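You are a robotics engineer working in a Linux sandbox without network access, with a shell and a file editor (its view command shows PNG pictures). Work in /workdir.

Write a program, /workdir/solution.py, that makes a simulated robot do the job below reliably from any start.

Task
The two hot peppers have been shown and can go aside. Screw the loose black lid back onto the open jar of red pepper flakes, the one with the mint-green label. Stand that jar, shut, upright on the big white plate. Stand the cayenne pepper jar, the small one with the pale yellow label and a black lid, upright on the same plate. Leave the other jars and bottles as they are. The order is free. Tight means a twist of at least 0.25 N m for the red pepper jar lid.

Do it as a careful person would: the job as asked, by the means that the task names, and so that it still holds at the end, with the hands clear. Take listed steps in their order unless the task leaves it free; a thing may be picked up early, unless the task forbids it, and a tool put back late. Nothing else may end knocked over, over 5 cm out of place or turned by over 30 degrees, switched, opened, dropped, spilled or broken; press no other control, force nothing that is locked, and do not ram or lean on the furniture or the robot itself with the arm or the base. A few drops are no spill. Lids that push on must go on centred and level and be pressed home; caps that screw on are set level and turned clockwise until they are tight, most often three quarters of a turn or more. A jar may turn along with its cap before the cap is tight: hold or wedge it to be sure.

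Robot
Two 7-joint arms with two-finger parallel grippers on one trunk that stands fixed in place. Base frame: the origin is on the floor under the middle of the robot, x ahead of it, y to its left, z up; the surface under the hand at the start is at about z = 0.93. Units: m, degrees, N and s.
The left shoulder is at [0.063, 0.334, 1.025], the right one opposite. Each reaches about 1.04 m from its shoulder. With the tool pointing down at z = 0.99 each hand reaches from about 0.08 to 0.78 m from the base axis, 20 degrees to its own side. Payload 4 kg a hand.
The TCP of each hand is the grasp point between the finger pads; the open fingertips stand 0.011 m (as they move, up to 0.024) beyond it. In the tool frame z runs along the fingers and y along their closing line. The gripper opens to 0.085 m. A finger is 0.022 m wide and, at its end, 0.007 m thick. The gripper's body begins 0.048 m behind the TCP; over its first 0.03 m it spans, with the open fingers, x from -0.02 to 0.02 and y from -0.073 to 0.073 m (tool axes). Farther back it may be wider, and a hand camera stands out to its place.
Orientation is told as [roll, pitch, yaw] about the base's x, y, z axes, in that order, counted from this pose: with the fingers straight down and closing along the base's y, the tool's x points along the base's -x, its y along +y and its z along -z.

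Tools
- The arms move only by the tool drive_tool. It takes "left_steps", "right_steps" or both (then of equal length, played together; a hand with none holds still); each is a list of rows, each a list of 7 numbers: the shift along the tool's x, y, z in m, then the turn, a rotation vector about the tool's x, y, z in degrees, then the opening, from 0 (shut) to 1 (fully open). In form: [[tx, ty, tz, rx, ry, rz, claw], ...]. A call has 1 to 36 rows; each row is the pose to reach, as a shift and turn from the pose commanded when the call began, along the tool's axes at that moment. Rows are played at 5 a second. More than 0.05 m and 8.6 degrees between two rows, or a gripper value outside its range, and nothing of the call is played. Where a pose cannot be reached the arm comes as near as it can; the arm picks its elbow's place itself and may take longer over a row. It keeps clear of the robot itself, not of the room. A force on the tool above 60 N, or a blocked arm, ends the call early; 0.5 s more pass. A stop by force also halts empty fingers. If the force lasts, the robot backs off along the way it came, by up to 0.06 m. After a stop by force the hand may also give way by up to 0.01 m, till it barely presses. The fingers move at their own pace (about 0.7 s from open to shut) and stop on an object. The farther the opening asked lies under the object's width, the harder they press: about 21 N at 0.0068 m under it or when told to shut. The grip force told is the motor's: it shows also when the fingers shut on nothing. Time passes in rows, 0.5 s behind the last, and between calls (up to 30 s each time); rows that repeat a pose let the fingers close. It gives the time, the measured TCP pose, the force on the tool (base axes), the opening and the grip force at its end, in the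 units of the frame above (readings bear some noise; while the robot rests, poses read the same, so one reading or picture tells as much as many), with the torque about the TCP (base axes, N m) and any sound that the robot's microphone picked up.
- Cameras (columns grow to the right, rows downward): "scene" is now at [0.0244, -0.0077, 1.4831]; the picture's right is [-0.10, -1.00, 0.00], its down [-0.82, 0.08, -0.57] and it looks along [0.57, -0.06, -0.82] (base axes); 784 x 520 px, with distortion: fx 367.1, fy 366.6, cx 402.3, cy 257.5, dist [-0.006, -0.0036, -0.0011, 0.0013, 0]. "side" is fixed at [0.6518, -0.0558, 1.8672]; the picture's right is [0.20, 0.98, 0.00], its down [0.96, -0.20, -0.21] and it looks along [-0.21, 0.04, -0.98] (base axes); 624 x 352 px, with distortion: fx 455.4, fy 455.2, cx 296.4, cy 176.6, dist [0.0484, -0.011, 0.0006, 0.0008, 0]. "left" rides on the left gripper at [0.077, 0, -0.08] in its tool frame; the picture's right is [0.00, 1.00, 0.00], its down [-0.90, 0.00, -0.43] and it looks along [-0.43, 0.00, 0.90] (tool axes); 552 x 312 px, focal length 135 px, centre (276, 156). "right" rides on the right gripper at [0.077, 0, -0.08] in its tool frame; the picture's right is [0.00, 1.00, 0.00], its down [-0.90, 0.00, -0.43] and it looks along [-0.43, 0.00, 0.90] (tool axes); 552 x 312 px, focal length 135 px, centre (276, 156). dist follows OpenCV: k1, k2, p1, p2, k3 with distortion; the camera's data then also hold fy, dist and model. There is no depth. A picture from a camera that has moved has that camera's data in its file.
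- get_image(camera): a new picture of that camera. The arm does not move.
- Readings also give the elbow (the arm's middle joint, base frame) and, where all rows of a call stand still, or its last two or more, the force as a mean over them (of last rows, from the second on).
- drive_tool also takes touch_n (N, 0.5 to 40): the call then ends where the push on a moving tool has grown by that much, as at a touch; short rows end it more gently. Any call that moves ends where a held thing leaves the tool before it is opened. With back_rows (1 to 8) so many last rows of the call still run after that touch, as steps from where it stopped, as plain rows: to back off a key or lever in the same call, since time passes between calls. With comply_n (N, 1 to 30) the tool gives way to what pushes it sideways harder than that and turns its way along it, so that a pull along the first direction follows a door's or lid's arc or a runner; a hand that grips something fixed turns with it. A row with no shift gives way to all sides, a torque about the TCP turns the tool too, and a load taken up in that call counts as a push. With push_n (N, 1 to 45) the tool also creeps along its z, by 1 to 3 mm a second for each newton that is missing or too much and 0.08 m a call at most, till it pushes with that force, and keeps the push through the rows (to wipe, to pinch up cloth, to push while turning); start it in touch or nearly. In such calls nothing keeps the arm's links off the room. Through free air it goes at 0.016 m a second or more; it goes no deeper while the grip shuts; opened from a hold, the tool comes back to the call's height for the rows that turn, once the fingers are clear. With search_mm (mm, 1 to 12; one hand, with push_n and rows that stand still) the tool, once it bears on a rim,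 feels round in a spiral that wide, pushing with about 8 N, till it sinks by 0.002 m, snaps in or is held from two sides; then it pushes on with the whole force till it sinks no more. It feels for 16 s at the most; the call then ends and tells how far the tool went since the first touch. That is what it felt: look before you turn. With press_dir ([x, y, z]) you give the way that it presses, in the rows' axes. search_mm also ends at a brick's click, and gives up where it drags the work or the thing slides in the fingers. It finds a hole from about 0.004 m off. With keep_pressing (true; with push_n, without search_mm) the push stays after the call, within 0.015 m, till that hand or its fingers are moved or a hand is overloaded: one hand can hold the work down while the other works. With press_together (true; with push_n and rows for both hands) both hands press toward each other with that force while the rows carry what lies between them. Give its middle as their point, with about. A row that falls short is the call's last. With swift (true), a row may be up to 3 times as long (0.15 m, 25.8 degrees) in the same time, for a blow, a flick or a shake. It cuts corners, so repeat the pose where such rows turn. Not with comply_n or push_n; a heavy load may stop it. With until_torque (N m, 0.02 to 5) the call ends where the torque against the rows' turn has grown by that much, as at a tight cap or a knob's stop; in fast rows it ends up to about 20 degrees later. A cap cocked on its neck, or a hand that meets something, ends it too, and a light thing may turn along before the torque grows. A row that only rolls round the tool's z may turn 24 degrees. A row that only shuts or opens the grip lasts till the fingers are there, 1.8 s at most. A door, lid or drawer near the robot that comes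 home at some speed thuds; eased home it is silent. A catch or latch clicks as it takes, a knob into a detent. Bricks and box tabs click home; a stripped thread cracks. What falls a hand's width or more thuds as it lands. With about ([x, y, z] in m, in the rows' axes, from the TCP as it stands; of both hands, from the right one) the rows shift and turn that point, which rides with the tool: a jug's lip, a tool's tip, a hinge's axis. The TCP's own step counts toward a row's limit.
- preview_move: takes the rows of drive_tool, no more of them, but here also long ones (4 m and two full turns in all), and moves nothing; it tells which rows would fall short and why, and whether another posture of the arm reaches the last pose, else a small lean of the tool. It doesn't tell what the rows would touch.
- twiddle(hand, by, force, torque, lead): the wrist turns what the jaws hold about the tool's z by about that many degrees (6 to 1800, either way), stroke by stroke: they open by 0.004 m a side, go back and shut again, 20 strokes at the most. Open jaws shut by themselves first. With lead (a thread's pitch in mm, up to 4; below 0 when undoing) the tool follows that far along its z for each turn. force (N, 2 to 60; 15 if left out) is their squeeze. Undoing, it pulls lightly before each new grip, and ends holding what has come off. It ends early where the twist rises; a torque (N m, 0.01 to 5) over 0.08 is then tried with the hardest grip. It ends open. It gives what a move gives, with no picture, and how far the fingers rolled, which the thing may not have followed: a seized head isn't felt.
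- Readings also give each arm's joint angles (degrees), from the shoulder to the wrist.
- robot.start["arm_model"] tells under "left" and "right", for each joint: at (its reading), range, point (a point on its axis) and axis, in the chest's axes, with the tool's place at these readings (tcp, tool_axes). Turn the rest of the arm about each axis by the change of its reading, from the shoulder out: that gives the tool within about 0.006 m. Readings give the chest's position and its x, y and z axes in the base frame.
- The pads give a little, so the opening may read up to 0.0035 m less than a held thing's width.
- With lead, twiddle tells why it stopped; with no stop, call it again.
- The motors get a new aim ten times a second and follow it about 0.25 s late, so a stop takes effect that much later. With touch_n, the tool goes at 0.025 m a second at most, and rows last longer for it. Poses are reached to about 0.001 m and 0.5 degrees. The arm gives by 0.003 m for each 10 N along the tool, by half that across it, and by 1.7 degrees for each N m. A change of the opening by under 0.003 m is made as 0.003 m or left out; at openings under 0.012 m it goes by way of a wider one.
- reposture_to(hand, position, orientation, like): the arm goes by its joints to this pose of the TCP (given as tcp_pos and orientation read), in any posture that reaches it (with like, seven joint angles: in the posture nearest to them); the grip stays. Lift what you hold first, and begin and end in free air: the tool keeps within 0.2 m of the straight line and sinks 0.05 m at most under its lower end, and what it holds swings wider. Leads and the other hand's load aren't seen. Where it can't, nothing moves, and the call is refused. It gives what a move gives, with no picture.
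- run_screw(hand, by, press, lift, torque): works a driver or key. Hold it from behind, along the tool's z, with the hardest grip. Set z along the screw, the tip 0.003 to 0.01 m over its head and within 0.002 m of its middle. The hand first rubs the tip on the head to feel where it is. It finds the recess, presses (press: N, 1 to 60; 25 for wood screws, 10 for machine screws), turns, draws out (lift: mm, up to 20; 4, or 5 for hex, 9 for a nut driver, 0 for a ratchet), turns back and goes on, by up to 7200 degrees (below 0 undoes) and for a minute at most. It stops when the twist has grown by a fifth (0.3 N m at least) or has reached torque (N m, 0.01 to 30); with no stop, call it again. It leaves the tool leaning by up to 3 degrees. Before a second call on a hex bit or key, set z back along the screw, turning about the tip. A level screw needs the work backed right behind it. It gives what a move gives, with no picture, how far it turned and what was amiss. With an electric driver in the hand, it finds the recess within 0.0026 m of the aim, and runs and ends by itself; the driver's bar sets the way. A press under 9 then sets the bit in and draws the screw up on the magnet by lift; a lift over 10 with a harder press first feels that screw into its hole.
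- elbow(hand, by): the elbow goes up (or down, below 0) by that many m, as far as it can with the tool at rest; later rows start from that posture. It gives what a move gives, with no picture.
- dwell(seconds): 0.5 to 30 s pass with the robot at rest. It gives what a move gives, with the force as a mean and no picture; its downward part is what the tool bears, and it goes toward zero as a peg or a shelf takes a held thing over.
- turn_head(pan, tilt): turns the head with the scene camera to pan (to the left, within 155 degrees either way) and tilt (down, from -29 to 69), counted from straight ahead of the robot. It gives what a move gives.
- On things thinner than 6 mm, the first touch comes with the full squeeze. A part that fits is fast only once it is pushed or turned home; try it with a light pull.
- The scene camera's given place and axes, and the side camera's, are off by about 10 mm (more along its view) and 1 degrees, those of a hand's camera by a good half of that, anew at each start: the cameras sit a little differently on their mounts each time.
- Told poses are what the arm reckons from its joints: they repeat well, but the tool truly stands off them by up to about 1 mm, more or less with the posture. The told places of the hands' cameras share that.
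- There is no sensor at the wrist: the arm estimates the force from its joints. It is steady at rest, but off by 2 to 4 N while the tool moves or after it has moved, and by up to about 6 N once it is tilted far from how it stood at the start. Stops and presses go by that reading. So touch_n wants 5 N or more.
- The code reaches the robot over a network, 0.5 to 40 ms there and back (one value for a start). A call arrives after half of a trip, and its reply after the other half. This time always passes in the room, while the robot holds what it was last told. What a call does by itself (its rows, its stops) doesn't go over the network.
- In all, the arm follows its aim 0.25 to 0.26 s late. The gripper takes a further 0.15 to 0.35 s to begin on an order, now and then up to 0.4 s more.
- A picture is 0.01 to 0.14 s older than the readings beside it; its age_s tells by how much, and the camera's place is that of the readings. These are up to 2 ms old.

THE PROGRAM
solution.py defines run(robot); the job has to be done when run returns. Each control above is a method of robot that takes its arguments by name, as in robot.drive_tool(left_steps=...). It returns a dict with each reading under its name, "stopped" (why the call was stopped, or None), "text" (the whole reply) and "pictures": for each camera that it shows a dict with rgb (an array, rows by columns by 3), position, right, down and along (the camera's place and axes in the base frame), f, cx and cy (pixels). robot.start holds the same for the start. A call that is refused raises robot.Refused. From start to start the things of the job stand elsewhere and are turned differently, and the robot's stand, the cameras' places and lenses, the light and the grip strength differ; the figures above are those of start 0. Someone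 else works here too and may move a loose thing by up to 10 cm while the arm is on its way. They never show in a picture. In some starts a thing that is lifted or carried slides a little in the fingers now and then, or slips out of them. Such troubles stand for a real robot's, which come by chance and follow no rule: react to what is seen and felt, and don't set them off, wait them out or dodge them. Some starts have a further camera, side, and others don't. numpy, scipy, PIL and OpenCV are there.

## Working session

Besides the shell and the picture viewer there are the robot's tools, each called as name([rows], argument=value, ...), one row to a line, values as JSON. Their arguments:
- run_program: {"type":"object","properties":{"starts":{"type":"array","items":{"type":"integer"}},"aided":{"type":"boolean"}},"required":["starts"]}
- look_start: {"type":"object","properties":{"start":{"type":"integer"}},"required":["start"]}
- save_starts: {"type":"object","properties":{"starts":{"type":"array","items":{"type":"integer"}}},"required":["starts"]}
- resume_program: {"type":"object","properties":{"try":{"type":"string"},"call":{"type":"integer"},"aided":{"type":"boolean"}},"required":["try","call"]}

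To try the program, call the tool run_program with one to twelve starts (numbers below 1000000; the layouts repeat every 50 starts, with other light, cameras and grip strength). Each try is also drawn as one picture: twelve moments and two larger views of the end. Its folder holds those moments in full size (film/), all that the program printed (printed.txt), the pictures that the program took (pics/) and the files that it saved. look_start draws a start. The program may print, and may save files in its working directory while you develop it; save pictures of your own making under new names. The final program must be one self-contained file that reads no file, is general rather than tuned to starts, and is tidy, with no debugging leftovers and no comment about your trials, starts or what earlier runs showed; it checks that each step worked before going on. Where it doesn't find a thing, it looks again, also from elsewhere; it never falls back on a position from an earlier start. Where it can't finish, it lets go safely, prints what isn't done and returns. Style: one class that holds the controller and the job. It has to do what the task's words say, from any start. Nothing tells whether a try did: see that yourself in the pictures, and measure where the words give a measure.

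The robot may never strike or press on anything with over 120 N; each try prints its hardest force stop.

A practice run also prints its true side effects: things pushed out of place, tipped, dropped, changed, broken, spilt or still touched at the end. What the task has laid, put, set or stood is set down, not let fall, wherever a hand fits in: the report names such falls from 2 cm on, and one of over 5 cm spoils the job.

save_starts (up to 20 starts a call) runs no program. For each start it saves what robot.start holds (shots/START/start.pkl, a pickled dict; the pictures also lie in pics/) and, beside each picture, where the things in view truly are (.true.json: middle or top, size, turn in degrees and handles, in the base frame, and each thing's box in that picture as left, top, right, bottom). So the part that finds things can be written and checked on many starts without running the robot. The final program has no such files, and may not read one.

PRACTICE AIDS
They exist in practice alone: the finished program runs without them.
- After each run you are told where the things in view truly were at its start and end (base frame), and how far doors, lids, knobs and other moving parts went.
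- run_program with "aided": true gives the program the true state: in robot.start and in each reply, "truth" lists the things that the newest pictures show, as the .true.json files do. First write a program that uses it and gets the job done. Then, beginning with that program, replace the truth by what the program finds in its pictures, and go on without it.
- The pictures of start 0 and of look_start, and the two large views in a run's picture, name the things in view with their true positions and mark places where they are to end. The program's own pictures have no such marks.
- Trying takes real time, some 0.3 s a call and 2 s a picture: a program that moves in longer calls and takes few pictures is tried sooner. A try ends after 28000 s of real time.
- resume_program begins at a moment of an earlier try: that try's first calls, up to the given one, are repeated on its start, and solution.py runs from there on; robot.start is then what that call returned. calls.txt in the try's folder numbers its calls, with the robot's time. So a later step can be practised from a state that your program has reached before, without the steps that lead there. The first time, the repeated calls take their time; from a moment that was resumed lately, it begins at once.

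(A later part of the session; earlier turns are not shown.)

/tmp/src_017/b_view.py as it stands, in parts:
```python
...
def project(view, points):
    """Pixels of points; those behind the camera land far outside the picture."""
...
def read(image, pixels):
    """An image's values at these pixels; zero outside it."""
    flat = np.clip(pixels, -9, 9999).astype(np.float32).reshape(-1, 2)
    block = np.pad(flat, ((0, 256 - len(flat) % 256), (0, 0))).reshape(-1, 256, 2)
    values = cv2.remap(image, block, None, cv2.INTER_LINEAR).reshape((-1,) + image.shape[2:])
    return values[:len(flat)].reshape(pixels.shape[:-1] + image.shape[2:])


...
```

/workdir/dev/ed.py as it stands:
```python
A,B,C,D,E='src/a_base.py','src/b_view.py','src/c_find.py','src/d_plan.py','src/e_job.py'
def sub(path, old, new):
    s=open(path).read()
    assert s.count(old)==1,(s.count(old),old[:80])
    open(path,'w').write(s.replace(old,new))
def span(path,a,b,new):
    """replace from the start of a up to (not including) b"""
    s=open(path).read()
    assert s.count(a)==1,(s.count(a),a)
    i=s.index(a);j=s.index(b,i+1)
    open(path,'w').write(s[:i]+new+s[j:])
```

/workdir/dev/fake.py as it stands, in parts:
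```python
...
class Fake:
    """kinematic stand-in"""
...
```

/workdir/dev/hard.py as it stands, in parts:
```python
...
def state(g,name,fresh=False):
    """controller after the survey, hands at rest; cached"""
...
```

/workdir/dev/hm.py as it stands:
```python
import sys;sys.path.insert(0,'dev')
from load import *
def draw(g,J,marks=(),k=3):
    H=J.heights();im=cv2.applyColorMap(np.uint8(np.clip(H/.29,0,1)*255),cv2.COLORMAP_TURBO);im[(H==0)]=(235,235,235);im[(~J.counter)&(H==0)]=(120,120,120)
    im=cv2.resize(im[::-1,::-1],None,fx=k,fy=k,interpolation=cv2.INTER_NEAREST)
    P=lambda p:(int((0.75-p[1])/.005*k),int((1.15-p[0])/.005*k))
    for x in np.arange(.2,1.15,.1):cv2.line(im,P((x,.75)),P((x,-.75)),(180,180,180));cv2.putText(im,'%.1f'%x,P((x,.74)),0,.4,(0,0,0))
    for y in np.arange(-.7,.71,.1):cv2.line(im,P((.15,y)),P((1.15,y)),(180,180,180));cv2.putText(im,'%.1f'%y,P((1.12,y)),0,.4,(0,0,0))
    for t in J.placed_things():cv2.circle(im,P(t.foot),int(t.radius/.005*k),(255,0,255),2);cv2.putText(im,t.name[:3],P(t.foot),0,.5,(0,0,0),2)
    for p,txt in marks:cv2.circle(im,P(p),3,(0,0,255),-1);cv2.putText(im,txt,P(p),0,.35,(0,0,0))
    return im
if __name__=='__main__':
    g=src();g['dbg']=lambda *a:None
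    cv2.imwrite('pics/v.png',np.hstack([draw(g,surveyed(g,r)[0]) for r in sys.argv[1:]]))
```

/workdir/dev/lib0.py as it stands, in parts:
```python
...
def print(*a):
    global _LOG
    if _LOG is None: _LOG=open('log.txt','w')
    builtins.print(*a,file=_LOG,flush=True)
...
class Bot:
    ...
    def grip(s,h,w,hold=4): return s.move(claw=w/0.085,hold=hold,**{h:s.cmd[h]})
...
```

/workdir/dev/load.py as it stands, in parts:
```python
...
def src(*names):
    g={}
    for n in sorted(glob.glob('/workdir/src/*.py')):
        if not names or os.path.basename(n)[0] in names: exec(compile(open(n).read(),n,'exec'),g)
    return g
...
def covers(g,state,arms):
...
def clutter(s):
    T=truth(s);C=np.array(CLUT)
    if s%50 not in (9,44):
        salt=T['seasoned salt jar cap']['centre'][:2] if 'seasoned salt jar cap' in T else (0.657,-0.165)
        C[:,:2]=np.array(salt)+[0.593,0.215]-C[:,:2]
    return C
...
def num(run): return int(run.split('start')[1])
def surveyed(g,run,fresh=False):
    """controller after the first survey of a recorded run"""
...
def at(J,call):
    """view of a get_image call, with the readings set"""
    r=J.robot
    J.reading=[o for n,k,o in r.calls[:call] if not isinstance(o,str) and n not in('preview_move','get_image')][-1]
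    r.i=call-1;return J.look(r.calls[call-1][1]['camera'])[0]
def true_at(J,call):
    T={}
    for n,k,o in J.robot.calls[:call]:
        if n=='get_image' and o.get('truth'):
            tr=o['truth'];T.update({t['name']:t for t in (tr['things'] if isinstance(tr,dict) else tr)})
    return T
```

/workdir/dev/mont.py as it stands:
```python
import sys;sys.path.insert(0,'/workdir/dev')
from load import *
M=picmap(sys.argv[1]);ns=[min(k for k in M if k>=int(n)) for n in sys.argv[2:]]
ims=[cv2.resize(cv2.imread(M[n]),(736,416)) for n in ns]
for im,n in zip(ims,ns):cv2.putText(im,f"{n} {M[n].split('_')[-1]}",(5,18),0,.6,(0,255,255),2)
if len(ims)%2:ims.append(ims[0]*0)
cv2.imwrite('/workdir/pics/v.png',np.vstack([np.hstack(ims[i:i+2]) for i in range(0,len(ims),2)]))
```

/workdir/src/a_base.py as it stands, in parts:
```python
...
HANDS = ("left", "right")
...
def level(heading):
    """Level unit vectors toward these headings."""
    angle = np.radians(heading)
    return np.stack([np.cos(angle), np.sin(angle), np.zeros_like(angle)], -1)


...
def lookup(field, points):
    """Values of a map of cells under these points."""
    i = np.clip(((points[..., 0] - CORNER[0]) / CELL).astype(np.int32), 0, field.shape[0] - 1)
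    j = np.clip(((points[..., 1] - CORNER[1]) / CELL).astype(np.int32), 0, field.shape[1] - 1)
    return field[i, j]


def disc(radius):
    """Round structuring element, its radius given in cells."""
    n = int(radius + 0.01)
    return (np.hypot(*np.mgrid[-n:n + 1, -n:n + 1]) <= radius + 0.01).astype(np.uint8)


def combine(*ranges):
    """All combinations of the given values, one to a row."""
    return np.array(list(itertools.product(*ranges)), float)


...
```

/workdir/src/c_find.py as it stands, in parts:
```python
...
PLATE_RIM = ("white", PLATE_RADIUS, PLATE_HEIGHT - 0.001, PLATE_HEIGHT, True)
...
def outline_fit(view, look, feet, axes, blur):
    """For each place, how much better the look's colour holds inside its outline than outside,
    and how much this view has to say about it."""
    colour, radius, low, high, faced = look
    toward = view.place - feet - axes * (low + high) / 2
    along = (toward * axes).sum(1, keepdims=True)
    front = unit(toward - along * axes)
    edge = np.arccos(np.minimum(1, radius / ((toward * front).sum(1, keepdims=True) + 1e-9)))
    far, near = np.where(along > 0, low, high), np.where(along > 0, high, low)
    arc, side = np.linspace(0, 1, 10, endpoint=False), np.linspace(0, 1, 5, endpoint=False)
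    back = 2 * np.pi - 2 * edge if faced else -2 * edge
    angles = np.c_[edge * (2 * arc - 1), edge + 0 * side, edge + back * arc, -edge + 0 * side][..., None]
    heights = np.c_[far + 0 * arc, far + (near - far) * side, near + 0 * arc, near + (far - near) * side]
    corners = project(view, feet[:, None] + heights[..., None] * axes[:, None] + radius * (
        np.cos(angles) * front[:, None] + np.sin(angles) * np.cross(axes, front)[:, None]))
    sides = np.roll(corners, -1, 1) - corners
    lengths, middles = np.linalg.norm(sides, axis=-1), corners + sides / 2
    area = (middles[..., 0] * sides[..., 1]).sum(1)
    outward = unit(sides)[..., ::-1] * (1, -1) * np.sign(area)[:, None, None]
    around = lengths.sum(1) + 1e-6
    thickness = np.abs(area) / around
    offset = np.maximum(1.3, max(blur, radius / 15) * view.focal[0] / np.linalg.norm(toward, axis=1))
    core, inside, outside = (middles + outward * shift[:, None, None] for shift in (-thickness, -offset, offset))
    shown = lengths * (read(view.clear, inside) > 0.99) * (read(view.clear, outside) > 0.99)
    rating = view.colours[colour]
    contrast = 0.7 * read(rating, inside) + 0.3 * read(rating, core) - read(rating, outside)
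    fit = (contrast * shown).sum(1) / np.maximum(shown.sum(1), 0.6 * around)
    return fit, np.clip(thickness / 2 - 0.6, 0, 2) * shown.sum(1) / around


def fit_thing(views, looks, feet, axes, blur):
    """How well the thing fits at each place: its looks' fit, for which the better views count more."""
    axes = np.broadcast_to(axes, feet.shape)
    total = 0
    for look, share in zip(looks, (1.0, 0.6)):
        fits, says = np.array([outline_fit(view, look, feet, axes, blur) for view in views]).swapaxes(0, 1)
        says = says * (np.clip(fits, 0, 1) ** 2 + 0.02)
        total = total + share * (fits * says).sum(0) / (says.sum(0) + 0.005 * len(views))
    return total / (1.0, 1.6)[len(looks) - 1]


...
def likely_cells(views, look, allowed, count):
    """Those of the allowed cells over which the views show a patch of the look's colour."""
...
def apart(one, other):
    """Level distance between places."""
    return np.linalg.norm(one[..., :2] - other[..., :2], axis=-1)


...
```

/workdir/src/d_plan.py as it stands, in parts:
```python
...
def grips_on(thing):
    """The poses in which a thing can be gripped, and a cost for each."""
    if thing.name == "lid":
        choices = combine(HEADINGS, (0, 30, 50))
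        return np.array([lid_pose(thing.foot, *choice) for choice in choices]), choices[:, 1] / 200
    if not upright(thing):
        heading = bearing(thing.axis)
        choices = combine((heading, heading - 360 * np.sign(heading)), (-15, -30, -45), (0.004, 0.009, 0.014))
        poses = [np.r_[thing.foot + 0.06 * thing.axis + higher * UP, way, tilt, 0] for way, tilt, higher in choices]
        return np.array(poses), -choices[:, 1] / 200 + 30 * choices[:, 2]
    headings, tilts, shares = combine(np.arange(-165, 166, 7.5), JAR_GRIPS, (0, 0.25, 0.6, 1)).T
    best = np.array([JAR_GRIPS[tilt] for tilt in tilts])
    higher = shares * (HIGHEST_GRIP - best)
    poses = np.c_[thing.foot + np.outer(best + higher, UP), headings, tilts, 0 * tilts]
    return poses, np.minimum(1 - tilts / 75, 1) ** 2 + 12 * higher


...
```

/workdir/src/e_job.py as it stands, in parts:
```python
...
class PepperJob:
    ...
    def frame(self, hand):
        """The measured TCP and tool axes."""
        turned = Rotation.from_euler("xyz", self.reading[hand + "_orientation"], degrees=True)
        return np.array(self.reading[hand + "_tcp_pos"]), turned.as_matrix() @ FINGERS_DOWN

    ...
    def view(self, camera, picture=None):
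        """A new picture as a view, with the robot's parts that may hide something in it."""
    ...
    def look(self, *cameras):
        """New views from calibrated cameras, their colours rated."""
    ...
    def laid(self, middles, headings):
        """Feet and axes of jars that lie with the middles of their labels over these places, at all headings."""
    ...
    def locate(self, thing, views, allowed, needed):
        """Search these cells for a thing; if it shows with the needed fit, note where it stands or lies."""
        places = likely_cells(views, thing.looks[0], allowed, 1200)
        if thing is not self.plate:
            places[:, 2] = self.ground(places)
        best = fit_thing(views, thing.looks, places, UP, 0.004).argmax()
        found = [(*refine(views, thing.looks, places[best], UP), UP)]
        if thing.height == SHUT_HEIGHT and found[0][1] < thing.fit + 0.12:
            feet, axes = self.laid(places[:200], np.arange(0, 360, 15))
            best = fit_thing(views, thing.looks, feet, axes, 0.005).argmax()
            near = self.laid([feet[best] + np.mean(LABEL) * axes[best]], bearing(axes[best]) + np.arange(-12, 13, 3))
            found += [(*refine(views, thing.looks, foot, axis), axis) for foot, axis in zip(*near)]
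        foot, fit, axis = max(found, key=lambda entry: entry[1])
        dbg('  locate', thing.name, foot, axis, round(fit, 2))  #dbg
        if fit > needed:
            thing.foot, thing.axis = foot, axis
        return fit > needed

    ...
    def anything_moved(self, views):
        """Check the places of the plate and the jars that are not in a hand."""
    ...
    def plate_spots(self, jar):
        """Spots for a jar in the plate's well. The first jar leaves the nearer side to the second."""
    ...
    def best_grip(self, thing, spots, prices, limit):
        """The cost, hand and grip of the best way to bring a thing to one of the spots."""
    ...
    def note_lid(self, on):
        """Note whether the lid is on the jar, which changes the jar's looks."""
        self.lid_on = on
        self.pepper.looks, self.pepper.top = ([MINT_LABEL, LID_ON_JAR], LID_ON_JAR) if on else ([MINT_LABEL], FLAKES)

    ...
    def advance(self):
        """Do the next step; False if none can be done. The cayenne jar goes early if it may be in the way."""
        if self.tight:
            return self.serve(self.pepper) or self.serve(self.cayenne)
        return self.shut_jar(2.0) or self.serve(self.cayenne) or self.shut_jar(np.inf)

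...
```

```bash
cd /workdir && cat > dev/t31.py <<'E'
import sys;sys.path.insert(0,'/workdir/dev')
from load import *
g=src();g['dbg']=lambda *a:None
UP=g['UP'];level,project,read,apart=g['level'],g['project'],g['read'],g['apart']
def rim_fit(view, look, feet, axes, blur):
    colour, radius, _, high, _ = look
    ring = level(np.arange(0, 360, 6))
    offset = max(0.007, 1.5*blur)
    inside, outside = (project(view, feet[:, None] + high * UP + (radius + shift) * ring) for shift in (-offset, offset))
    shown = (read(view.clear, inside) > 0.99) * (read(view.clear, outside) > 0.99)*np.clip(np.linalg.norm(inside-outside,axis=-1)/3,0,1)
    contrast = read(view.colours[colour], inside) - read(view.colours[colour], outside)
    return (contrast * shown).sum(1) / np.maximum(shown.sum(1), 0.25 * len(ring)), 2*shown.mean(1)
old=g['outline_fit']
def new(view,look,*a): return (rim_fit if look[0]=='white' else old)(view,look,*a)
for run in sys.argv[1:]:
    g['outline_fit']=old
    J,V=surveyed(g,run);P=J.plate;true=np.r_[true_at(J,45)['dinner plate']['centre'][:2],.93]
    e0=(P.foot-true)[:2]*1000;g['outline_fit']=new
    f,ft=g['refine'](V,P.looks,P.foot,UP,.009);print(run,'survey old',e0.round(1),'new',((f-true)[:2]*1000).round(1),round(ft,2))
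    C=J.robot.calls;out=[]
    for i,(n,k,o) in enumerate(C[:-1]):
        if i>45 and n=='get_image' and k['camera']!='scene' and C[i+1][1].get('camera')=='scene' and C[i-1][0]=='drive_tool':
            h=k['camera'];r=C[i-1][2]
            if r[h+'_grasp_force']>10 and apart(np.array(r[h+'_tcp_pos']),true)<.2:
                vs=[at(J,i+1),at(J,i+2)];tcp,ax=J.frame(h)
                for v in vs:
                    v.covers.append(g['thing_points'](g['SimpleNamespace'](foot=tcp-.06*UP,axis=UP,height=.107,radius=.027)));g['mask_robot'](v,2)
                allc=g['grid'](.005)[apart(g['grid'](.005),true)<.12].astype(float);F=g['fit_thing'](vs,P.looks,allc,UP,.004)
                far=apart(allc,true)>.03
                out.append('%.2f/%.2f/%d'%(g['fit_thing'](vs,P.looks,f[None],UP,.003)[0],F[far].max(),apart(allc[F.argmax()],true)*1000))
    print('   ',*out)
E
python3 dev/t31.py 024_start24003 024_start21000 024_start22001 024_start23002 022_start316 022_start324 022_start359 022_start330
```

```text
024_start24003 survey old [-0.6 -1.2] new [0.1 0.5] 0.73
    0.78/0.23/5 0.40/0.26/5 0.55/0.25/6 0.79/0.19/0 0.83/0.19/5
024_start21000 survey old [-0.3 -0.5] new [ 1.1 -0.8] 0.75
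    0.81/0.23/5 0.98/0.15/2 0.82/0.22/2 0.81/0.23/2 0.86/0.21/2 0.74/0.26/2 0.74/0.24/2
024_start22001 survey old [-0.5 -2.9] new [-0.2 -1.3] 0.73
    0.79/0.18/2 0.82/0.16/2 0.87/0.22/2 0.76/0.19/2 0.76/0.19/4
024_start23002 survey old [-1.9 -0.2] new [-0.9  0.2] 0.73
    0.73/0.21/1 0.79/0.23/5 0.85/0.22/4 0.86/0.17/1 0.82/0.21/5
022_start316 survey old [0.7 0.4] new [1.1 0.1] 0.7
    0.74/0.22/3 0.76/0.25/3 0.87/0.26/1 0.72/0.28/3 0.75/0.36/3
022_start324 survey old [-0.7 -1.4] new [ 0.6 -0.7] 0.61
    0.49/0.13/2 0.57/0.16/6 0.68/0.24/6 0.59/0.16/2 0.59/0.12/6
022_start359 survey old [0.3 2.3] new [-0.1 -0.1] 0.6
    0.80/0.20/2 0.82/0.20/2 0.81/0.21/2 0.60/0.20/2 0.58/0.23/2 0.57/0.22/2
022_start330 survey old [-0.5 -1.3] new [-0.2 -1.3] 0.73
    0.84/0.19/3 0.89/0.36/3 0.88/0.22/3 0.80/0.18/3 0.86/0.26/3
```

```bash
cd /workdir && python3 - <<'E'
import sys;sys.path.insert(0,'dev')
from ed import *
sub(C,'''def fit_thing(views, looks, feet, axes, blur):''','''def rim_fit(view, look, feet, _, blur):
    """The same for a wide, level rim, of which a quarter is enough to go by."""
    colour, radius, _, high, _ = look
    ring = level(np.arange(0, 360, 6))
    inside, outside = (project(view, feet[:, None] + high * UP + (radius + side * max(0.007, 1.5 * blur)) * ring)
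                       for side in (-1, 1))
    shown = np.clip(np.linalg.norm(inside - outside, axis=-1) / 3, 0, 1)
    shown *= (read(view.clear, inside) > 0.99) * (read(view.clear, outside) > 0.99)
    contrast = read(view.colours[colour], inside) - read(view.colours[colour], outside)
    return (contrast * shown).mean(1) / np.maximum(shown.mean(1), 0.25), 2 * shown.mean(1)


def fit_thing(views, looks, feet, axes, blur):''')
sub(C,'''        fits, says = np.array([outline_fit(view, look, feet, axes, blur) for view in views]).swapaxes(0, 1)''',
'''        fit_in = rim_fit if look is PLATE_RIM else outline_fit
        fits, says = np.array([fit_in(view, look, feet, axes, blur) for view in views]).swapaxes(0, 1)''')
sub(C,"offset = np.maximum(1.3, max(blur, radius / 15) * view.focal[0]","offset = np.maximum(1.3, blur * view.focal[0]")
sub(E,"likely_cells(views, thing.looks[0], allowed, 1200)","likely_cells(views, thing.looks[0], allowed, 40000 // len(views))")
sub(D,'''        choices = combine((heading, heading - 360 * np.sign(heading)), (-15, -30, -45), (0.004, 0.009, 0.014))
        poses = [np.r_[thing.foot + 0.06 * thing.axis + higher * UP, way, tilt, 0] for way, tilt, higher in choices]
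        return np.array(poses), -choices[:, 1] / 200 + 30 * choices[:, 2]''',
'''        ways = [(heading + turn, tilt) for turn in (0, -360 * np.sign(heading)) for tilt in (-15, -30, -45)]
        ways.append((heading - 180 * np.sign(heading), 45))
        choices = np.array([(*way, higher) for way in ways for higher in (0.004, 0.009, 0.014)])
        poses = [np.r_[thing.foot + 0.06 * thing.axis + higher * UP, way, tilt, 0] for way, tilt, higher in choices]
        return np.array(poses), np.abs(choices[:, 1]) / 200 + 30 * choices[:, 2]''')
sub(E,'''        """Do the next step; False if none can be done. The cayenne jar goes early if it may be in the way."""
''','''        """Do the next step; False if none can be done. The cayenne jar goes early if it may be in the way."""
        self.anything_moved(self.look("scene", *HANDS))
''')
E
cat > dev/t32.py <<'E'
import sys;sys.path.insert(0,'/workdir/dev')
from load import *
from fake import *
g=src();g['dbg']=lambda *a:print(*a) if 'option' in a[0] or 'rehearse' in a[0] else None
J,V=surveyed(g,'024_start24003')
E
sed -n 1,200p dev/dry.py; cat dev/fake.py | head -60
```

```text
"""kinematic dry run of the planner: dry.py RUN [verbosity]"""
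import sys;sys.path.insert(0,'dev')
from hard import *
from fake import Fake
g=src();globals().update({k:v for k,v in g.items() if not k.startswith('__')})
name=runs(sys.argv[1])[0];verb=len(sys.argv)>2
J=state(g,name);t0=time.time()
def dbg(*a):
    if verb and not str(a[0]).startswith(('  hold','  grip')) or not str(a[0]).startswith(' '): print('%4d'%(time.time()-t0),' '.join(' '.join(map(str,a)).split())[:230],flush=True)
g['dbg']=dbg
F=Fake(g,dict(J.robot.start,**J.reading));F.r['time']=0;J.robot=F;J.reading=F.r
F.r.update(left_width=.064,right_width=.064,left_grasp_force=0,right_grasp_force=0)
def lower(hand,pose,beyond): J.move(hand,pose);return True
def seat(hand): J.move(hand,shifted(J.pose(hand),-HOVER*UP))
def screw(hand,heading):
    for s in (-STROKE,STROKE,-STROKE): J.move(hand,np.r_[J.pose(hand)[:3],heading+s,0,0])
    J.note_lid(True)
g['refine']=lambda v,l,f,a,r=0:(f,1);g['looks_in']=lambda *a:None
vars(J).update(look=lambda *c:[None],confirm=lambda *a,**k:True,anything_moved=lambda v:False,has_slid=lambda *a:False,seen_slide=lambda *a:(np.zeros(3),0),
  gripping=lambda h:J.opening[h]==0,lower=lower,seat_lid=seat,screw=screw,take_stock=lambda t:None,begin=lambda:None)
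J.run();print('END',J.left_to_do(),round(time.time()-t0))
import numpy as np
from scipy.spatial.transform import Rotation
class Fake:
    """kinematic stand-in"""
    class Refused(Exception): pass
    def __init__(s,g,start):
        s.g=g;s.start=start;s.r=dict(start,stopped=None,text='');s.log=[]
        s.arms={h:g['make_arm'](start['arm_model'][h],np.array(start['chest position'])) for h in ('left','right')}
    def put(s,h,q):
        t,R,_,_=s.g['forward'](s.arms[h],q[None]);s.r=dict(s.r)
        s.r[h+'_joint angles']=np.degrees(q);s.r[h+'_tcp_pos']=t[0];s.r[h+'_orientation']=Rotation.from_matrix(R[0]@s.g['FINGERS_DOWN']).as_euler('xyz',degrees=True)
    def ik(s,h,q,p,R,null=None):
        for _ in range(12):
            t,T,P,A=(x[0] for x in s.g['forward'](s.arms[h],q[None]))
            e=np.r_[p-t,.3*Rotation.from_matrix(R@T.T).as_rotvec()];Jm=np.c_[np.cross(A,t-P),.3*A].T
            q=np.clip(q+Jm.T@np.linalg.solve(Jm@Jm.T+1e-4*np.eye(6),e),*s.arms[h].limits.T)
        return q,np.linalg.norm(e)
    def frame(s,h): return np.array(s.r[h+'_tcp_pos']),Rotation.from_euler('xyz',s.r[h+'_orientation'],degrees=True).as_matrix()@s.g['FINGERS_DOWN']
    def reposture_to(s,hand,position,orientation,like):
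        q,e=s.ik(hand,np.radians(like),np.array(position),Rotation.from_euler('xyz',orientation,degrees=True).as_matrix()@s.g['FINGERS_DOWN'])
        q0=np.radians(s.r[hand+'_joint angles']);t=s.g['forward'](s.arms[hand],np.linspace(q0,q,20))[0]
        pass
        s.put(hand,q);return s.r
    def drive_tool(s,**k):
        for h in ('left','right'):
            if h+'_steps' in k:
                p,R=s.frame(h);q=np.radians(s.r[h+'_joint angles']);last=np.zeros(7)
                for row in np.array(k[h+'_steps']):
                    assert np.linalg.norm(row[:3]-last[:3])<.05 and np.degrees((Rotation.from_rotvec(row[3:6],degrees=True)*Rotation.from_rotvec(last[3:6],degrees=True).inv()).magnitude())<8.6,(row,last)
                    last=row
                    q,e=s.ik(h,q,p+R@row[:3],R@Rotation.from_rotvec(row[3:6],degrees=True).as_matrix())
                    if e>.004: print('   short',h,p+R@row[:3],np.degrees(q).round());s.put(h,q);return dict(s.r,text='out of reach')
                    s.log.append((h,e,np.degrees(np.minimum(q-s.arms[h].limits[:,0],s.arms[h].limits[:,1]-q)),p+R@row[:3]))
                s.put(h,q)
        return s.r
```

```bash
cd /workdir && cat > dev/t32.py <<'E'
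import sys;sys.path.insert(0,'/workdir/dev')
from hard import *
from fake import Fake
g=src();globals().update({k:v for k,v in g.items() if not k.startswith('__')});g['dbg']=lambda *a:None
J=state(g,sys.argv[1])
F=Fake(g,dict(J.robot.start,**J.reading));F.r['time']=0;J.robot=F;J.reading=F.r
J.note_lid(True);J.tight=True
for where in ('plate','counter'):
    out=[]
    for h in range(-165,181,30):
        mid=J.plate.foot+(0,-.04,0) if where=='plate' else np.array([.53,.05,.93])
        feet,axes=J.laid([mid],np.array([h*1.]));J.pepper.foot,J.pepper.axis=feet[0],axes[0]
        t=time.time();c,hand,grip=J.best_grip(J.pepper,*J.plate_spots(J.pepper),np.inf)
        out.append(f'{h}:'+('--' if hand is None else f'{hand[0]}{grip[3]:.0f}/{grip[4]:.0f} {c:.1f}'))
    print(where,*out,sep=' | ')
E
python3 dev/t32.py 024_start24003; cat dev/hard.py
```

```text
plate | -165:r-165/-30 1.5 | -135:r-135/-30 1.2 | -105:r-105/-45 1.0 | -75:r-75/-45 1.0 | -45:r-45/-15 1.2 | -15:r-15/-15 1.6 | 15:r15/-15 1.9 | 45:r45/-30 1.5 | 75:r75/-30 1.2 | 105:r105/-30 1.2 | 135:r135/-30 1.6 | 165:r165/-30 1.8
counter | -165:l-165/-30 1.6 | -135:l-135/-30 1.5 | -105:r-105/-30 1.4 | -75:r-75/-30 1.4 | -45:r-45/-15 1.6 | -15:-- | 15:-- | 45:l-135/45 1.8 | 75:l75/-45 1.8 | 105:l105/-30 1.9 | 135:r135/-30 1.5 | 165:r165/-30 1.5
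import sys;sys.path.insert(0,'dev')
from load import *
from hm import draw
from scipy.spatial.transform import Rotation
def state(g,name,fresh=False):
    """controller after the survey, hands at rest; cached"""
    f=f'/tmp/state_{name}.pkl';d=g.get('dbg');g['dbg']=lambda *a:None
    if os.path.exists(f) and not fresh:
        S=pickle.load(open(f,'rb'));r=type('R',(),dict(start=S['start'],Refused=Exception))();J=g['PepperJob'](r)
        J.reading=S['reading'];J.counter=S['counter'];J.clutter=S['clutter']
        for n,(foot,axis) in S['things'].items(): getattr(J,n).foot=foot;getattr(J,n).axis=axis
    else:
        if name.startswith('011'):
            J,V=survey(g,name);J.reading=dict(J.reading,time=0);J.clutter=np.full((200,300),1,np.float32);J.survey(V)
        else: J,V=surveyed(g,name)
        for h in ('left','right'):
            p=J.rest(h);q0=np.radians([-g['SIDE'][h]*p[3],10,0,60,0,100,0])
            q=g['follow'](J.arms[h],q0,np.tile(p,(1,12,1)))[0][0,-1]
            J.reading=dict(J.reading);J.reading[h+'_tcp_pos']=p[:3];J.reading[h+'_joint angles']=np.degrees(q);J.reading[h+'_orientation']=g['orientation'](p)
        rd={k:v for k,v in J.reading.items() if k not in('pictures','truth')}
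        pickle.dump(dict(start={k:v for k,v in J.robot.start.items() if k not in('pictures','truth')},reading=rd,counter=J.counter,clutter=J.clutter,things={n:(getattr(J,n).foot,getattr(J,n).axis) for n in('plate','pepper','cayenne','lid')}),open(f,'wb'))
    J.within_reach=lambda *a:True
    g['dbg']=d
    return J
HARD=['018_start209','021_start294','018_start218','021_start297']
if __name__=='__main__':
    g=src();ims=[]
    for n in HARD:
        J=state(g,n,True);im=draw(g,J,k=4)[:,150:1050][:760]
        ims.append(im);print(n,[(t.name,t.foot) for t in J.loose_things()])
    cv2.imwrite('pics/v.png',np.vstack([np.hstack(ims[:2]),np.hstack(ims[2:])]))
```

```bash
cd /workdir; python3 - <<'E'
import cv2,numpy as np,glob,json
ims=[]
for s in (18,47):
    a=cv2.imread(f'shots/{s}/pics/000_scene.png');print(a.shape,glob.glob(f'shots/{s}/pics/*.png'))
    T={}
    for f in glob.glob(f'shots/{s}/pics/*.true.json'):
        for t in json.load(open(f))['things']:T[t['name']]=t
    for n,t in T.items():
        if 'cap' not in n and 'lid' not in n or 'red' in n: print(s,n,t.get('centre',t.get('top')),t.get('size'))
    ims.append(a)
cv2.imwrite('pics/v.png',np.hstack(ims))
E
cat dev/t20.py | head -50
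```

```text
(520, 784, 3) ['shots/18/pics/000_scene.png', 'shots/18/pics/000_left.png', 'shots/18/pics/000_right.png', 'shots/18/pics/000_side.png']
18 red pepper jar [0.953, 0.029, 0.982] [0.048, 0.048, 0.103]
18 dinner plate [0.452, -0.196, 0.942] [0.27, 0.266, 0.025]
18 cayenne pepper jar [0.752, 0.178, 0.982] [0.048, 0.048, 0.103]
18 red pepper jar lid [0.6, 0.18, 0.938] [0.049, 0.049, 0.016]
18 seasoned salt jar [0.707, -0.115, 0.965] [0.069, 0.069, 0.071]
18 butter block [0.799, 0.258, 0.949] [0.071, 0.108, 0.038]
18 stone ground mustard bottle [0.776, -0.19, 1.011] [0.072, 0.043, 0.162]
18 dijon mustard bottle [0.778, -0.116, 0.991] [0.074, 0.046, 0.121]
(520, 784, 3) ['shots/47/pics/000_scene.png', 'shots/47/pics/000_left.png', 'shots/47/pics/000_right.png', 'shots/47/pics/000_side.png']
47 red pepper jar [0.928, 0.0, 0.982] [0.048, 0.048, 0.103]
47 dinner plate [0.374, -0.278, 0.942] [0.27, 0.266, 0.025]
47 cayenne pepper jar [0.571, 0.253, 0.982] [0.048, 0.048, 0.103]
47 red pepper jar lid [0.55, 0.13, 0.938] [0.049, 0.049, 0.016]
47 seasoned salt jar [0.657, -0.165, 0.965] [0.069, 0.069, 0.071]
47 stone ground mustard bottle [0.726, -0.24, 1.011] [0.072, 0.043, 0.162]
47 dijon mustard bottle [0.728, -0.166, 0.991] [0.074, 0.046, 0.121]
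47 cajun seasoning jar [0.728, -0.101, 0.98] [0.047, 0.047, 0.101]
import sys;sys.path.insert(0,'dev')
from hard import *
g=src();g['dbg']=lambda *a:None
globals().update({k:v for k,v in g.items() if not k.startswith('__')})
for name,th in ((HARD[0],'cayenne'),(HARD[0],'pepper'),(HARD[1],'pepper'),(HARD[3],'pepper'),(HARD[2],'pepper')):
    J=state(g,name);T=getattr(J,th);print(name,th,T.foot)
    for h in HANDS:
        H=J.heights(T,h)
        for tilt in (-30,-15,0,15,25,35,45,52,60,68,75):
            ch=combine(np.arange(-165,166,5),(.06,.07,.08,.087))
            P=np.array([np.r_[T.foot+z*UP,hd,tilt,0] for hd,z in ch])
            c=J.weigh(h,P,H)[0].reshape(-1,4)
            ok=[(int(ch[4*i,0]),int(np.isfinite(r).argmax())) for i,r in enumerate(c) if np.isfinite(r).any()]
            if ok: print('  ',h,tilt,' '.join('%d%s'%(a,'abcd'[b]) for a,b in ok)[:170])
```

```bash
cd /workdir && python3 dev/mont.py 021_start297 16 17 22 23 26 27
```

```text
(no output)
```

View /workdir/pics/v.png

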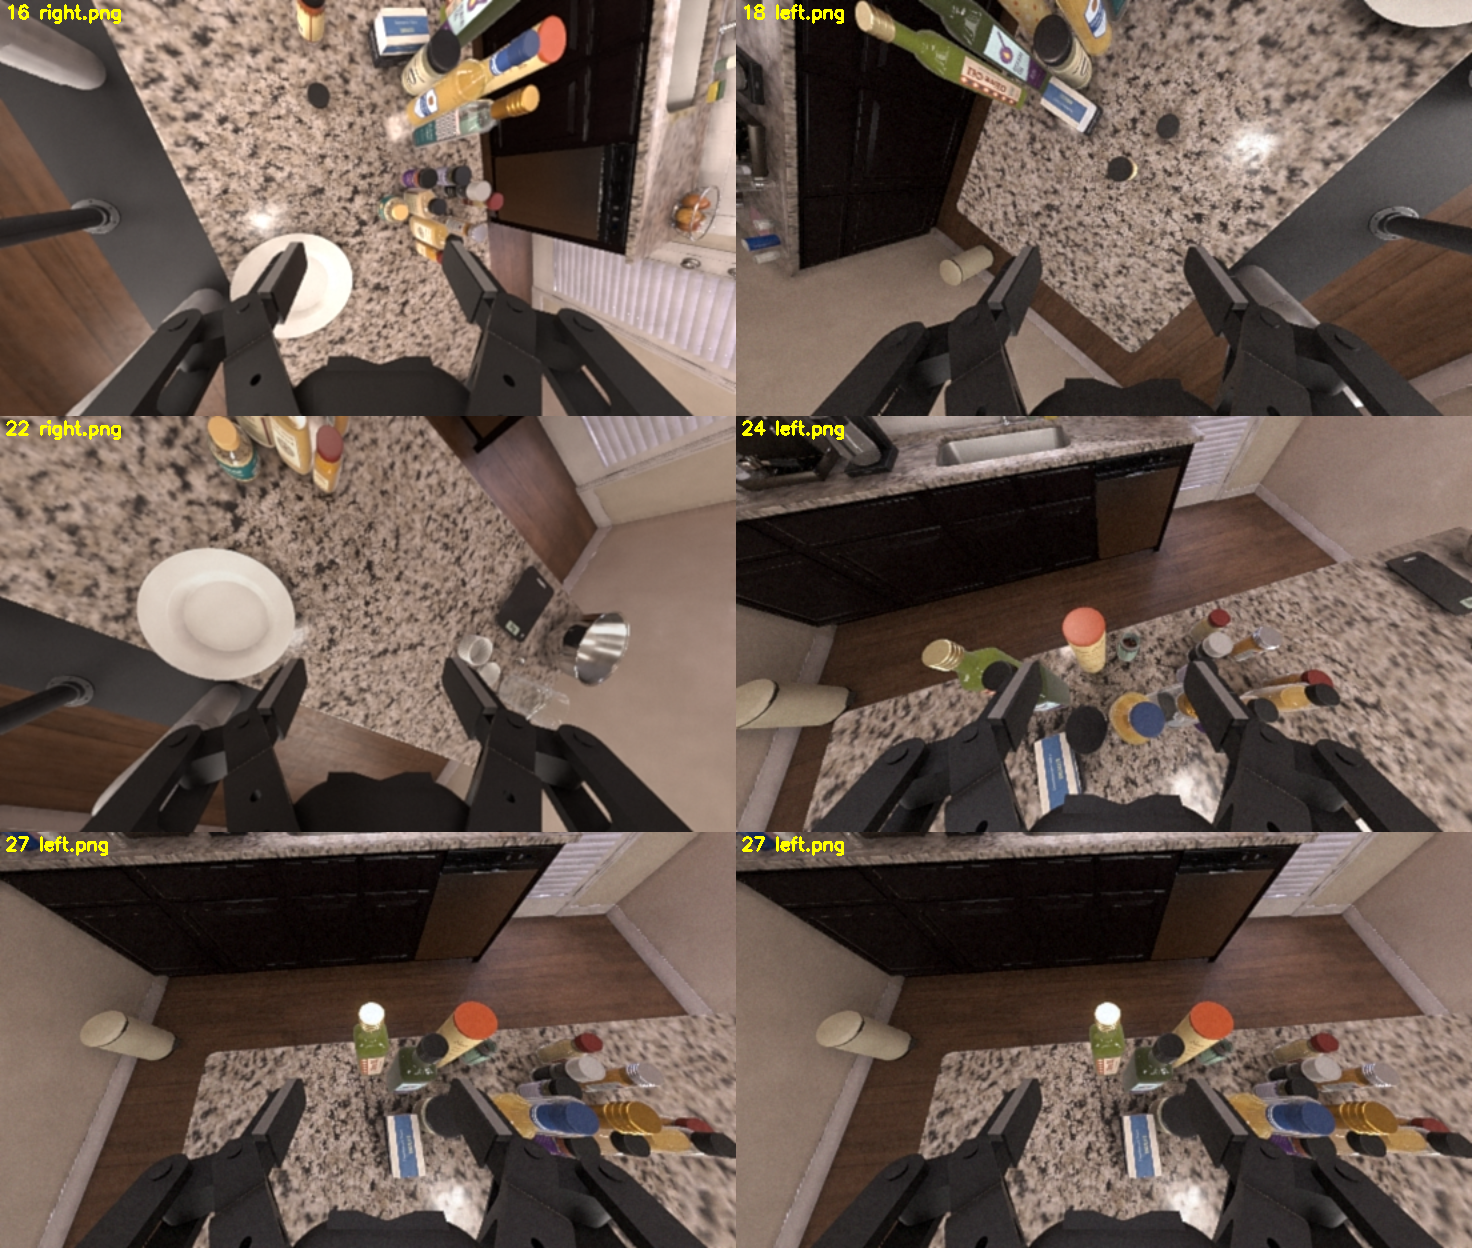

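```bash
cd /workdir && cat > dev/t33.py <<'E'
import sys;sys.path.insert(0,'dev')
from hard import *
g=src();g['dbg']=lambda *a:None
globals().update({k:v for k,v in g.items() if not k.startswith('__')})
def zoom(J,H,s,box=(.66,1.06,-.26,.18),k=9):
    i0,i1,j0,j1=[int(round(v)) for v in ((box[0]-.15)/.005,(box[1]-.15)/.005,(box[2]+.75)/.005,(box[3]+.75)/.005)]
    im=cv2.applyColorMap(np.uint8(np.clip(H/.29,0,1)*255),cv2.COLORMAP_TURBO);im[H==0]=200;im[(H==0)&~J.counter]=90
    im=cv2.resize(im[i0:i1,j0:j1][::-1,::-1],None,fx=k,fy=k,interpolation=0)
    px=lambda x,y:(int((box[3]-y)/.005*k),int((box[1]-x)/.005*k))
    for x,y,r,h in clutter(s):
        cv2.circle(im,px(x,y),int(r/.005*k),(255,255,255),1);cv2.putText(im,'%d/%d'%(h*1000,lookup(cv2.dilate(H,disc(3)),np.array([x,y]))*1000),tuple(np.subtract(px(x,y),(30,0)).tolist()),0,.45,(0,0,0),2)
    cv2.circle(im,px(*J.pepper.foot[:2]),int(.024/.005*k),(0,0,255),2)
    return im
if __name__=='__main__':
    ims=[]
    for n in sys.argv[1:]:
        J=state(g,n);ims.append(zoom(J,J.clutter,num(n)))
    cv2.imwrite('pics/v.png',np.hstack(ims))
E
python3 dev/t33.py 021_start297 018_start218
```

```text
(no output)
```

View /workdir/pics/v.png

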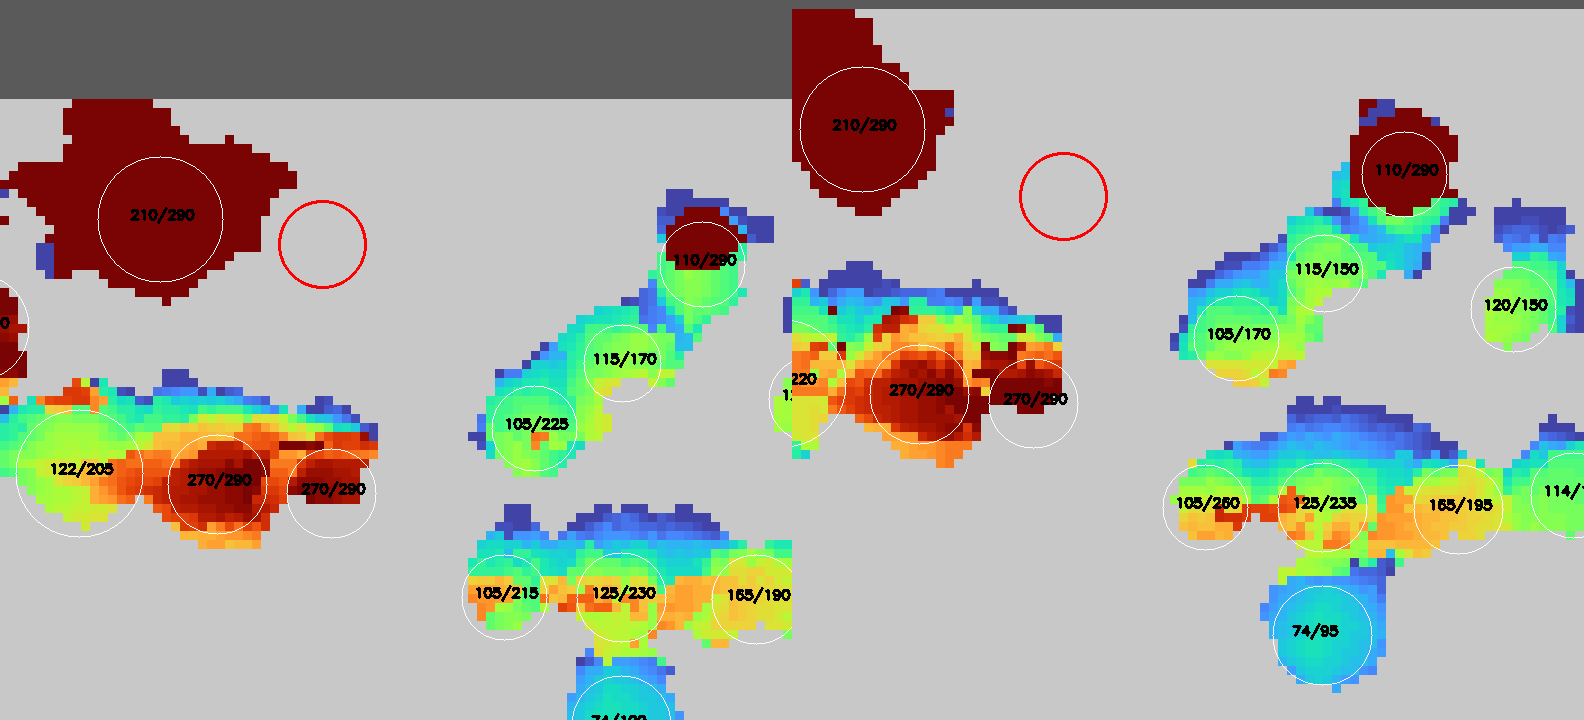

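```bash
cd /workdir && python3 - <<'E'
import glob,json
T={}
for f in glob.glob('shots/*/pics/*.true.json'):
    s=int(f.split('/')[1])
    for t in json.load(open(f))['things']:
        if 'size' in t: T.setdefault(t['name'],(t['size'],t.get('turn'),s))
for n,v in sorted(T.items()): print(n,v)
E
```

```text
avocado oil bottle ([0.057, 0.057, 0.273], None, 9)
avocado oil bottle cap ([0.033, 0.033, 0.022], None, 9)
balsamic vinegar bottle ([0.054, 0.054, 0.264], None, 39)
balsamic vinegar bottle cap ([0.033, 0.033, 0.021], None, 39)
butter block ([0.061, 0.104, 0.037], None, 3)
cajun seasoning jar ([0.047, 0.047, 0.101], None, 3)
cajun seasoning jar lid ([0.048, 0.048, 0.014], None, 3)
cayenne pepper jar ([0.048, 0.048, 0.103], None, 3)
cayenne pepper jar lid ([0.049, 0.049, 0.016], None, 3)
curry powder jar ([0.048, 0.048, 0.11], None, 8)
curry powder jar lid ([0.045, 0.044, 0.014], None, 23)
dijon mustard bottle ([0.074, 0.046, 0.121], None, 3)
dijon mustard bottle cap ([0.04, 0.04, 0.02], None, 3)
dinner plate ([0.27, 0.266, 0.025], None, 3)
garlic powder jar lid ([0.045, 0.044, 0.014], None, 109)
olive oil bottle ([0.057, 0.057, 0.267], None, 59)
olive oil bottle cap ([0.033, 0.033, 0.022], None, 9)
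oregano jar lid ([0.05, 0.05, 0.016], None, 9)
pepper grinder ([0.046, 0.046, 0.075], None, 109)
pepper grinder cap ([0.048, 0.048, 0.026], None, 9)
ramekin ([0.09, 0.088, 0.046], None, 13)
red pepper jar ([0.048, 0.048, 0.103], None, 3)
red pepper jar lid ([0.049, 0.049, 0.016], None, 3)
sea salt canister lid ([0.069, 0.067, 0.007], None, 9)
seasoned salt jar ([0.069, 0.069, 0.071], None, 3)
seasoned salt jar cap ([0.038, 0.037, 0.013], None, 3)
stone ground mustard bottle ([0.072, 0.043, 0.162], None, 39)
stone ground mustard bottle cap ([0.035, 0.034, 0.019], None, 3)
tallow jar ([0.072, 0.072, 0.119], None, 13)
tallow jar lid ([0.073, 0.072, 0.015], None, 3)
turmeric jar lid ([0.048, 0.047, 0.015], None, 109)
white wine vinegar bottle ([0.068, 0.068, 0.264], None, 39)
white wine vinegar bottle cap ([0.033, 0.032, 0.02], None, 3)
```

```bash
cd /workdir && cat > dev/t34.py <<'E'
"""dry run on a true map: t34.py RUN inflation"""
import sys;sys.path.insert(0,'dev')
import hard
_state=hard.state
def state(g,name):
    np=hard.np;J=_state(g,name);inf=float(INF);P=g['grid'](.005);H=np.zeros(P.shape[:2],np.float32)
    for x,y,r,h in hard.clutter(hard.num(name)):
        d=g['apart'](P,np.array([x,y]))
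        if h>.25: H=np.maximum(H,np.maximum((d<r+.004+inf)*(.2+inf),(d<.018+inf)*(h+inf)))
        else: H=np.maximum(H,(d<r+inf)*(h+2*inf))
    J.clutter=H.astype(np.float32);return J
INF=sys.argv.pop(2)
hard.state=state
exec(open('dev/dry.py').read())
E
(timeout 550 python3 dev/t34.py 021_start297 .007 v > /tmp/a.txt 2>&1 &) ; timeout 550 python3 dev/t34.py 018_start218 .002 v > /tmp/b.txt 2>&1; sleep 20; cut -c1-200 /tmp/a.txt | grep -v "capping at" | head -40; echo; cut -c1-200 /tmp/b.txt | grep -v "capping at" | head -20
```

```text
   0 capping 0 inf None None
   3 rehearse left [ 0.577 -0.047 0.985 0. 75. 0. ] 0.0
   9 rehearse right [ 0.577 -0.047 1.069 0. 0. 0. ] 0.08
   9 rehearse left [ 0.577 -0.047 0.985 -45. 75. 0. ] inf
   9 rehearse left [ 0.577 -0.047 0.985 30. 75. 0. ] 0.2
   9 rehearse right [ 0.577 -0.047 1.069 30. 0. 0. ] 0.08
  10 rehearse left [ 0.553 0.002 0.985 15. 75. 0. ] inf
  10 rehearse right [ 0.553 0.002 0.985 -15. 75. 0. ] inf
  11 rehearse left [ 0.553 0.002 0.985 -30. 75. 0. ] inf
  11 rehearse right [ 0.553 0.002 0.985 75. 75. 0. ] 0.09
  13 rehearse left [ 0.548 0.131 0.954 45. 0. 0. ] 0.06
  13 rehearse left [ 0.553 -0.097 0.985 -60. 75. 0. ] inf
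  13 rehearse left [ 0.553 -0.097 0.99 30. 75. 0. ] 0.25
  14 rehearse right [ 0.553 -0.097 1.069 30. 0. 0. ] 0.07
  14 rehearse right [ 0.627 0.052 0.985 60. 75. 0. ] 0.0
  16 rehearse left [ 0.548 0.131 0.954 120. 0. 0. ] inf
  18 rehearse left [ 0.548 0.131 0.954 -75. 0. 0. ] inf
  19 rehearse right [ 0.627 0.052 0.985 30. 75. 0. ] 0.13
  20 rehearse left [ 0.548 0.131 0.954 105. 0. 0. ] inf
  21 rehearse right [ 0.627 0.052 0.985 0. 75. 0. ] 0.0
  21 rehearse right [ 0.627 0.052 0.99 -30. 75. 0. ] 0.17
  21 rehearse right [ 0.652 0.153 0.985 75. 75. 0. ] 0.0
  21 rehearse left [ 0.652 0.153 1.069 75. 0. 0. ] 1.25
  22 rehearse right [ 0.652 0.153 0.99 30. 75. 0. ] 0.1
  22 rehearse left [ 0.652 0.153 1.069 30. 0. 0. ] 1.25
  22 rehearse right [ 0.652 0.153 0.985 0. 75. 0. ] 0.12
  23 rehearse left [0.652 0.153 1.069 0. 0. 0. ] 1.25
  23 rehearse left [ 0.527 -0.047 0.985 -75. 75. 0. ] 0.0
  23 rehearse right [ 0.527 -0.047 1.069 -75. 0. 0. ] 0.05
  24 rehearse left [ 0.527 -0.047 0.985 -45. 75. 0. ] inf
  24 rehearse right [ 0.527 -0.047 0.985 -30. 75. 0. ] inf
  24 rehearse right [ 0.527 -0.047 0.99 60. 75. 0. ] 0.16
  26 rehearse left [ 0.548 0.131 0.954 45. 0. 0. ] 0.11
  26 shift 0 red pepper jar [[0.58, -0.05, 1.13], [0.55, 0.0, 0.29], [0.55, -0.1, 1.73], [0.53, -0.05, 0.4]]
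  26 serve 0 cayenne jar
  30 rehearse left [ 0.569 0.253 0.985 30. 75. 0. ] inf
  31 rehearse left [ 0.569 0.253 0.985 -97.5 75. 0. ] 0.16
  31 option left [ 0.569 0.253 0.985 -97.5 75. 0. ] 0.0 1.15 to [ 0.353 -0.311 0.992 -97.5 75. 0. ] rise 0.037
  37 rehearse right [ 0.569 0.253 0.985 112.5 75. 0. ] inf
  41 rehearse left [ 0.569 0.253 0.99 -90. 60. 0. ] 0.0

   0 capping 0 inf None None
   2 rehearse right [ 0.577 0.052 0.985 -15. 75. 0. ] 0.02
   4 rehearse left [ 0.598 0.179 0.954 45. 0. 0. ] 0.05
   4 rehearse left [ 0.553 0.002 0.985 -75. 75. 0. ] 0.0
   4 rehearse right [ 0.553 0.002 1.069 -75. 0. 0. ] 0.09
   4 rehearse right [ 0.553 0.002 0.985 -15. 75. 0. ] inf
   5 rehearse left [ 0.553 0.002 0.985 -30. 75. 0. ] inf
   5 rehearse left [ 0.553 0.002 0.99 15. 75. 0. ] inf
   5 rehearse right [ 0.553 0.002 0.99 75. 75. 0. ] 0.14
   6 rehearse left [ 0.598 0.179 0.954 75. 0. 0. ] 0.07
   6 rehearse right [ 0.627 0.052 0.985 15. 75. 0. ] 0.0
   8 rehearse left [ 0.598 0.179 0.954 60. 0. 0. ] inf
   9 rehearse left [ 0.598 0.179 0.954 90. 0. 0. ] inf
  11 rehearse left [ 0.598 0.179 0.954 -60. 0. 0. ] inf
  13 rehearse left [ 0.598 0.179 0.954 120. 0. 0. ] inf
  13 rehearse right [ 0.627 0.052 0.985 -15. 75. 0. ] 0.04
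  15 rehearse left [ 0.598 0.179 0.954 75. 0. 0. ] inf
  15 rehearse right [ 0.627 0.052 0.985 75. 75. 0. ] 0.13
  16 rehearse left [ 0.598 0.179 0.954 75. 0. 0. ] inf
  18 rehearse left [ 0.598 0.179 0.954 45. 0. 0. ] inf
```

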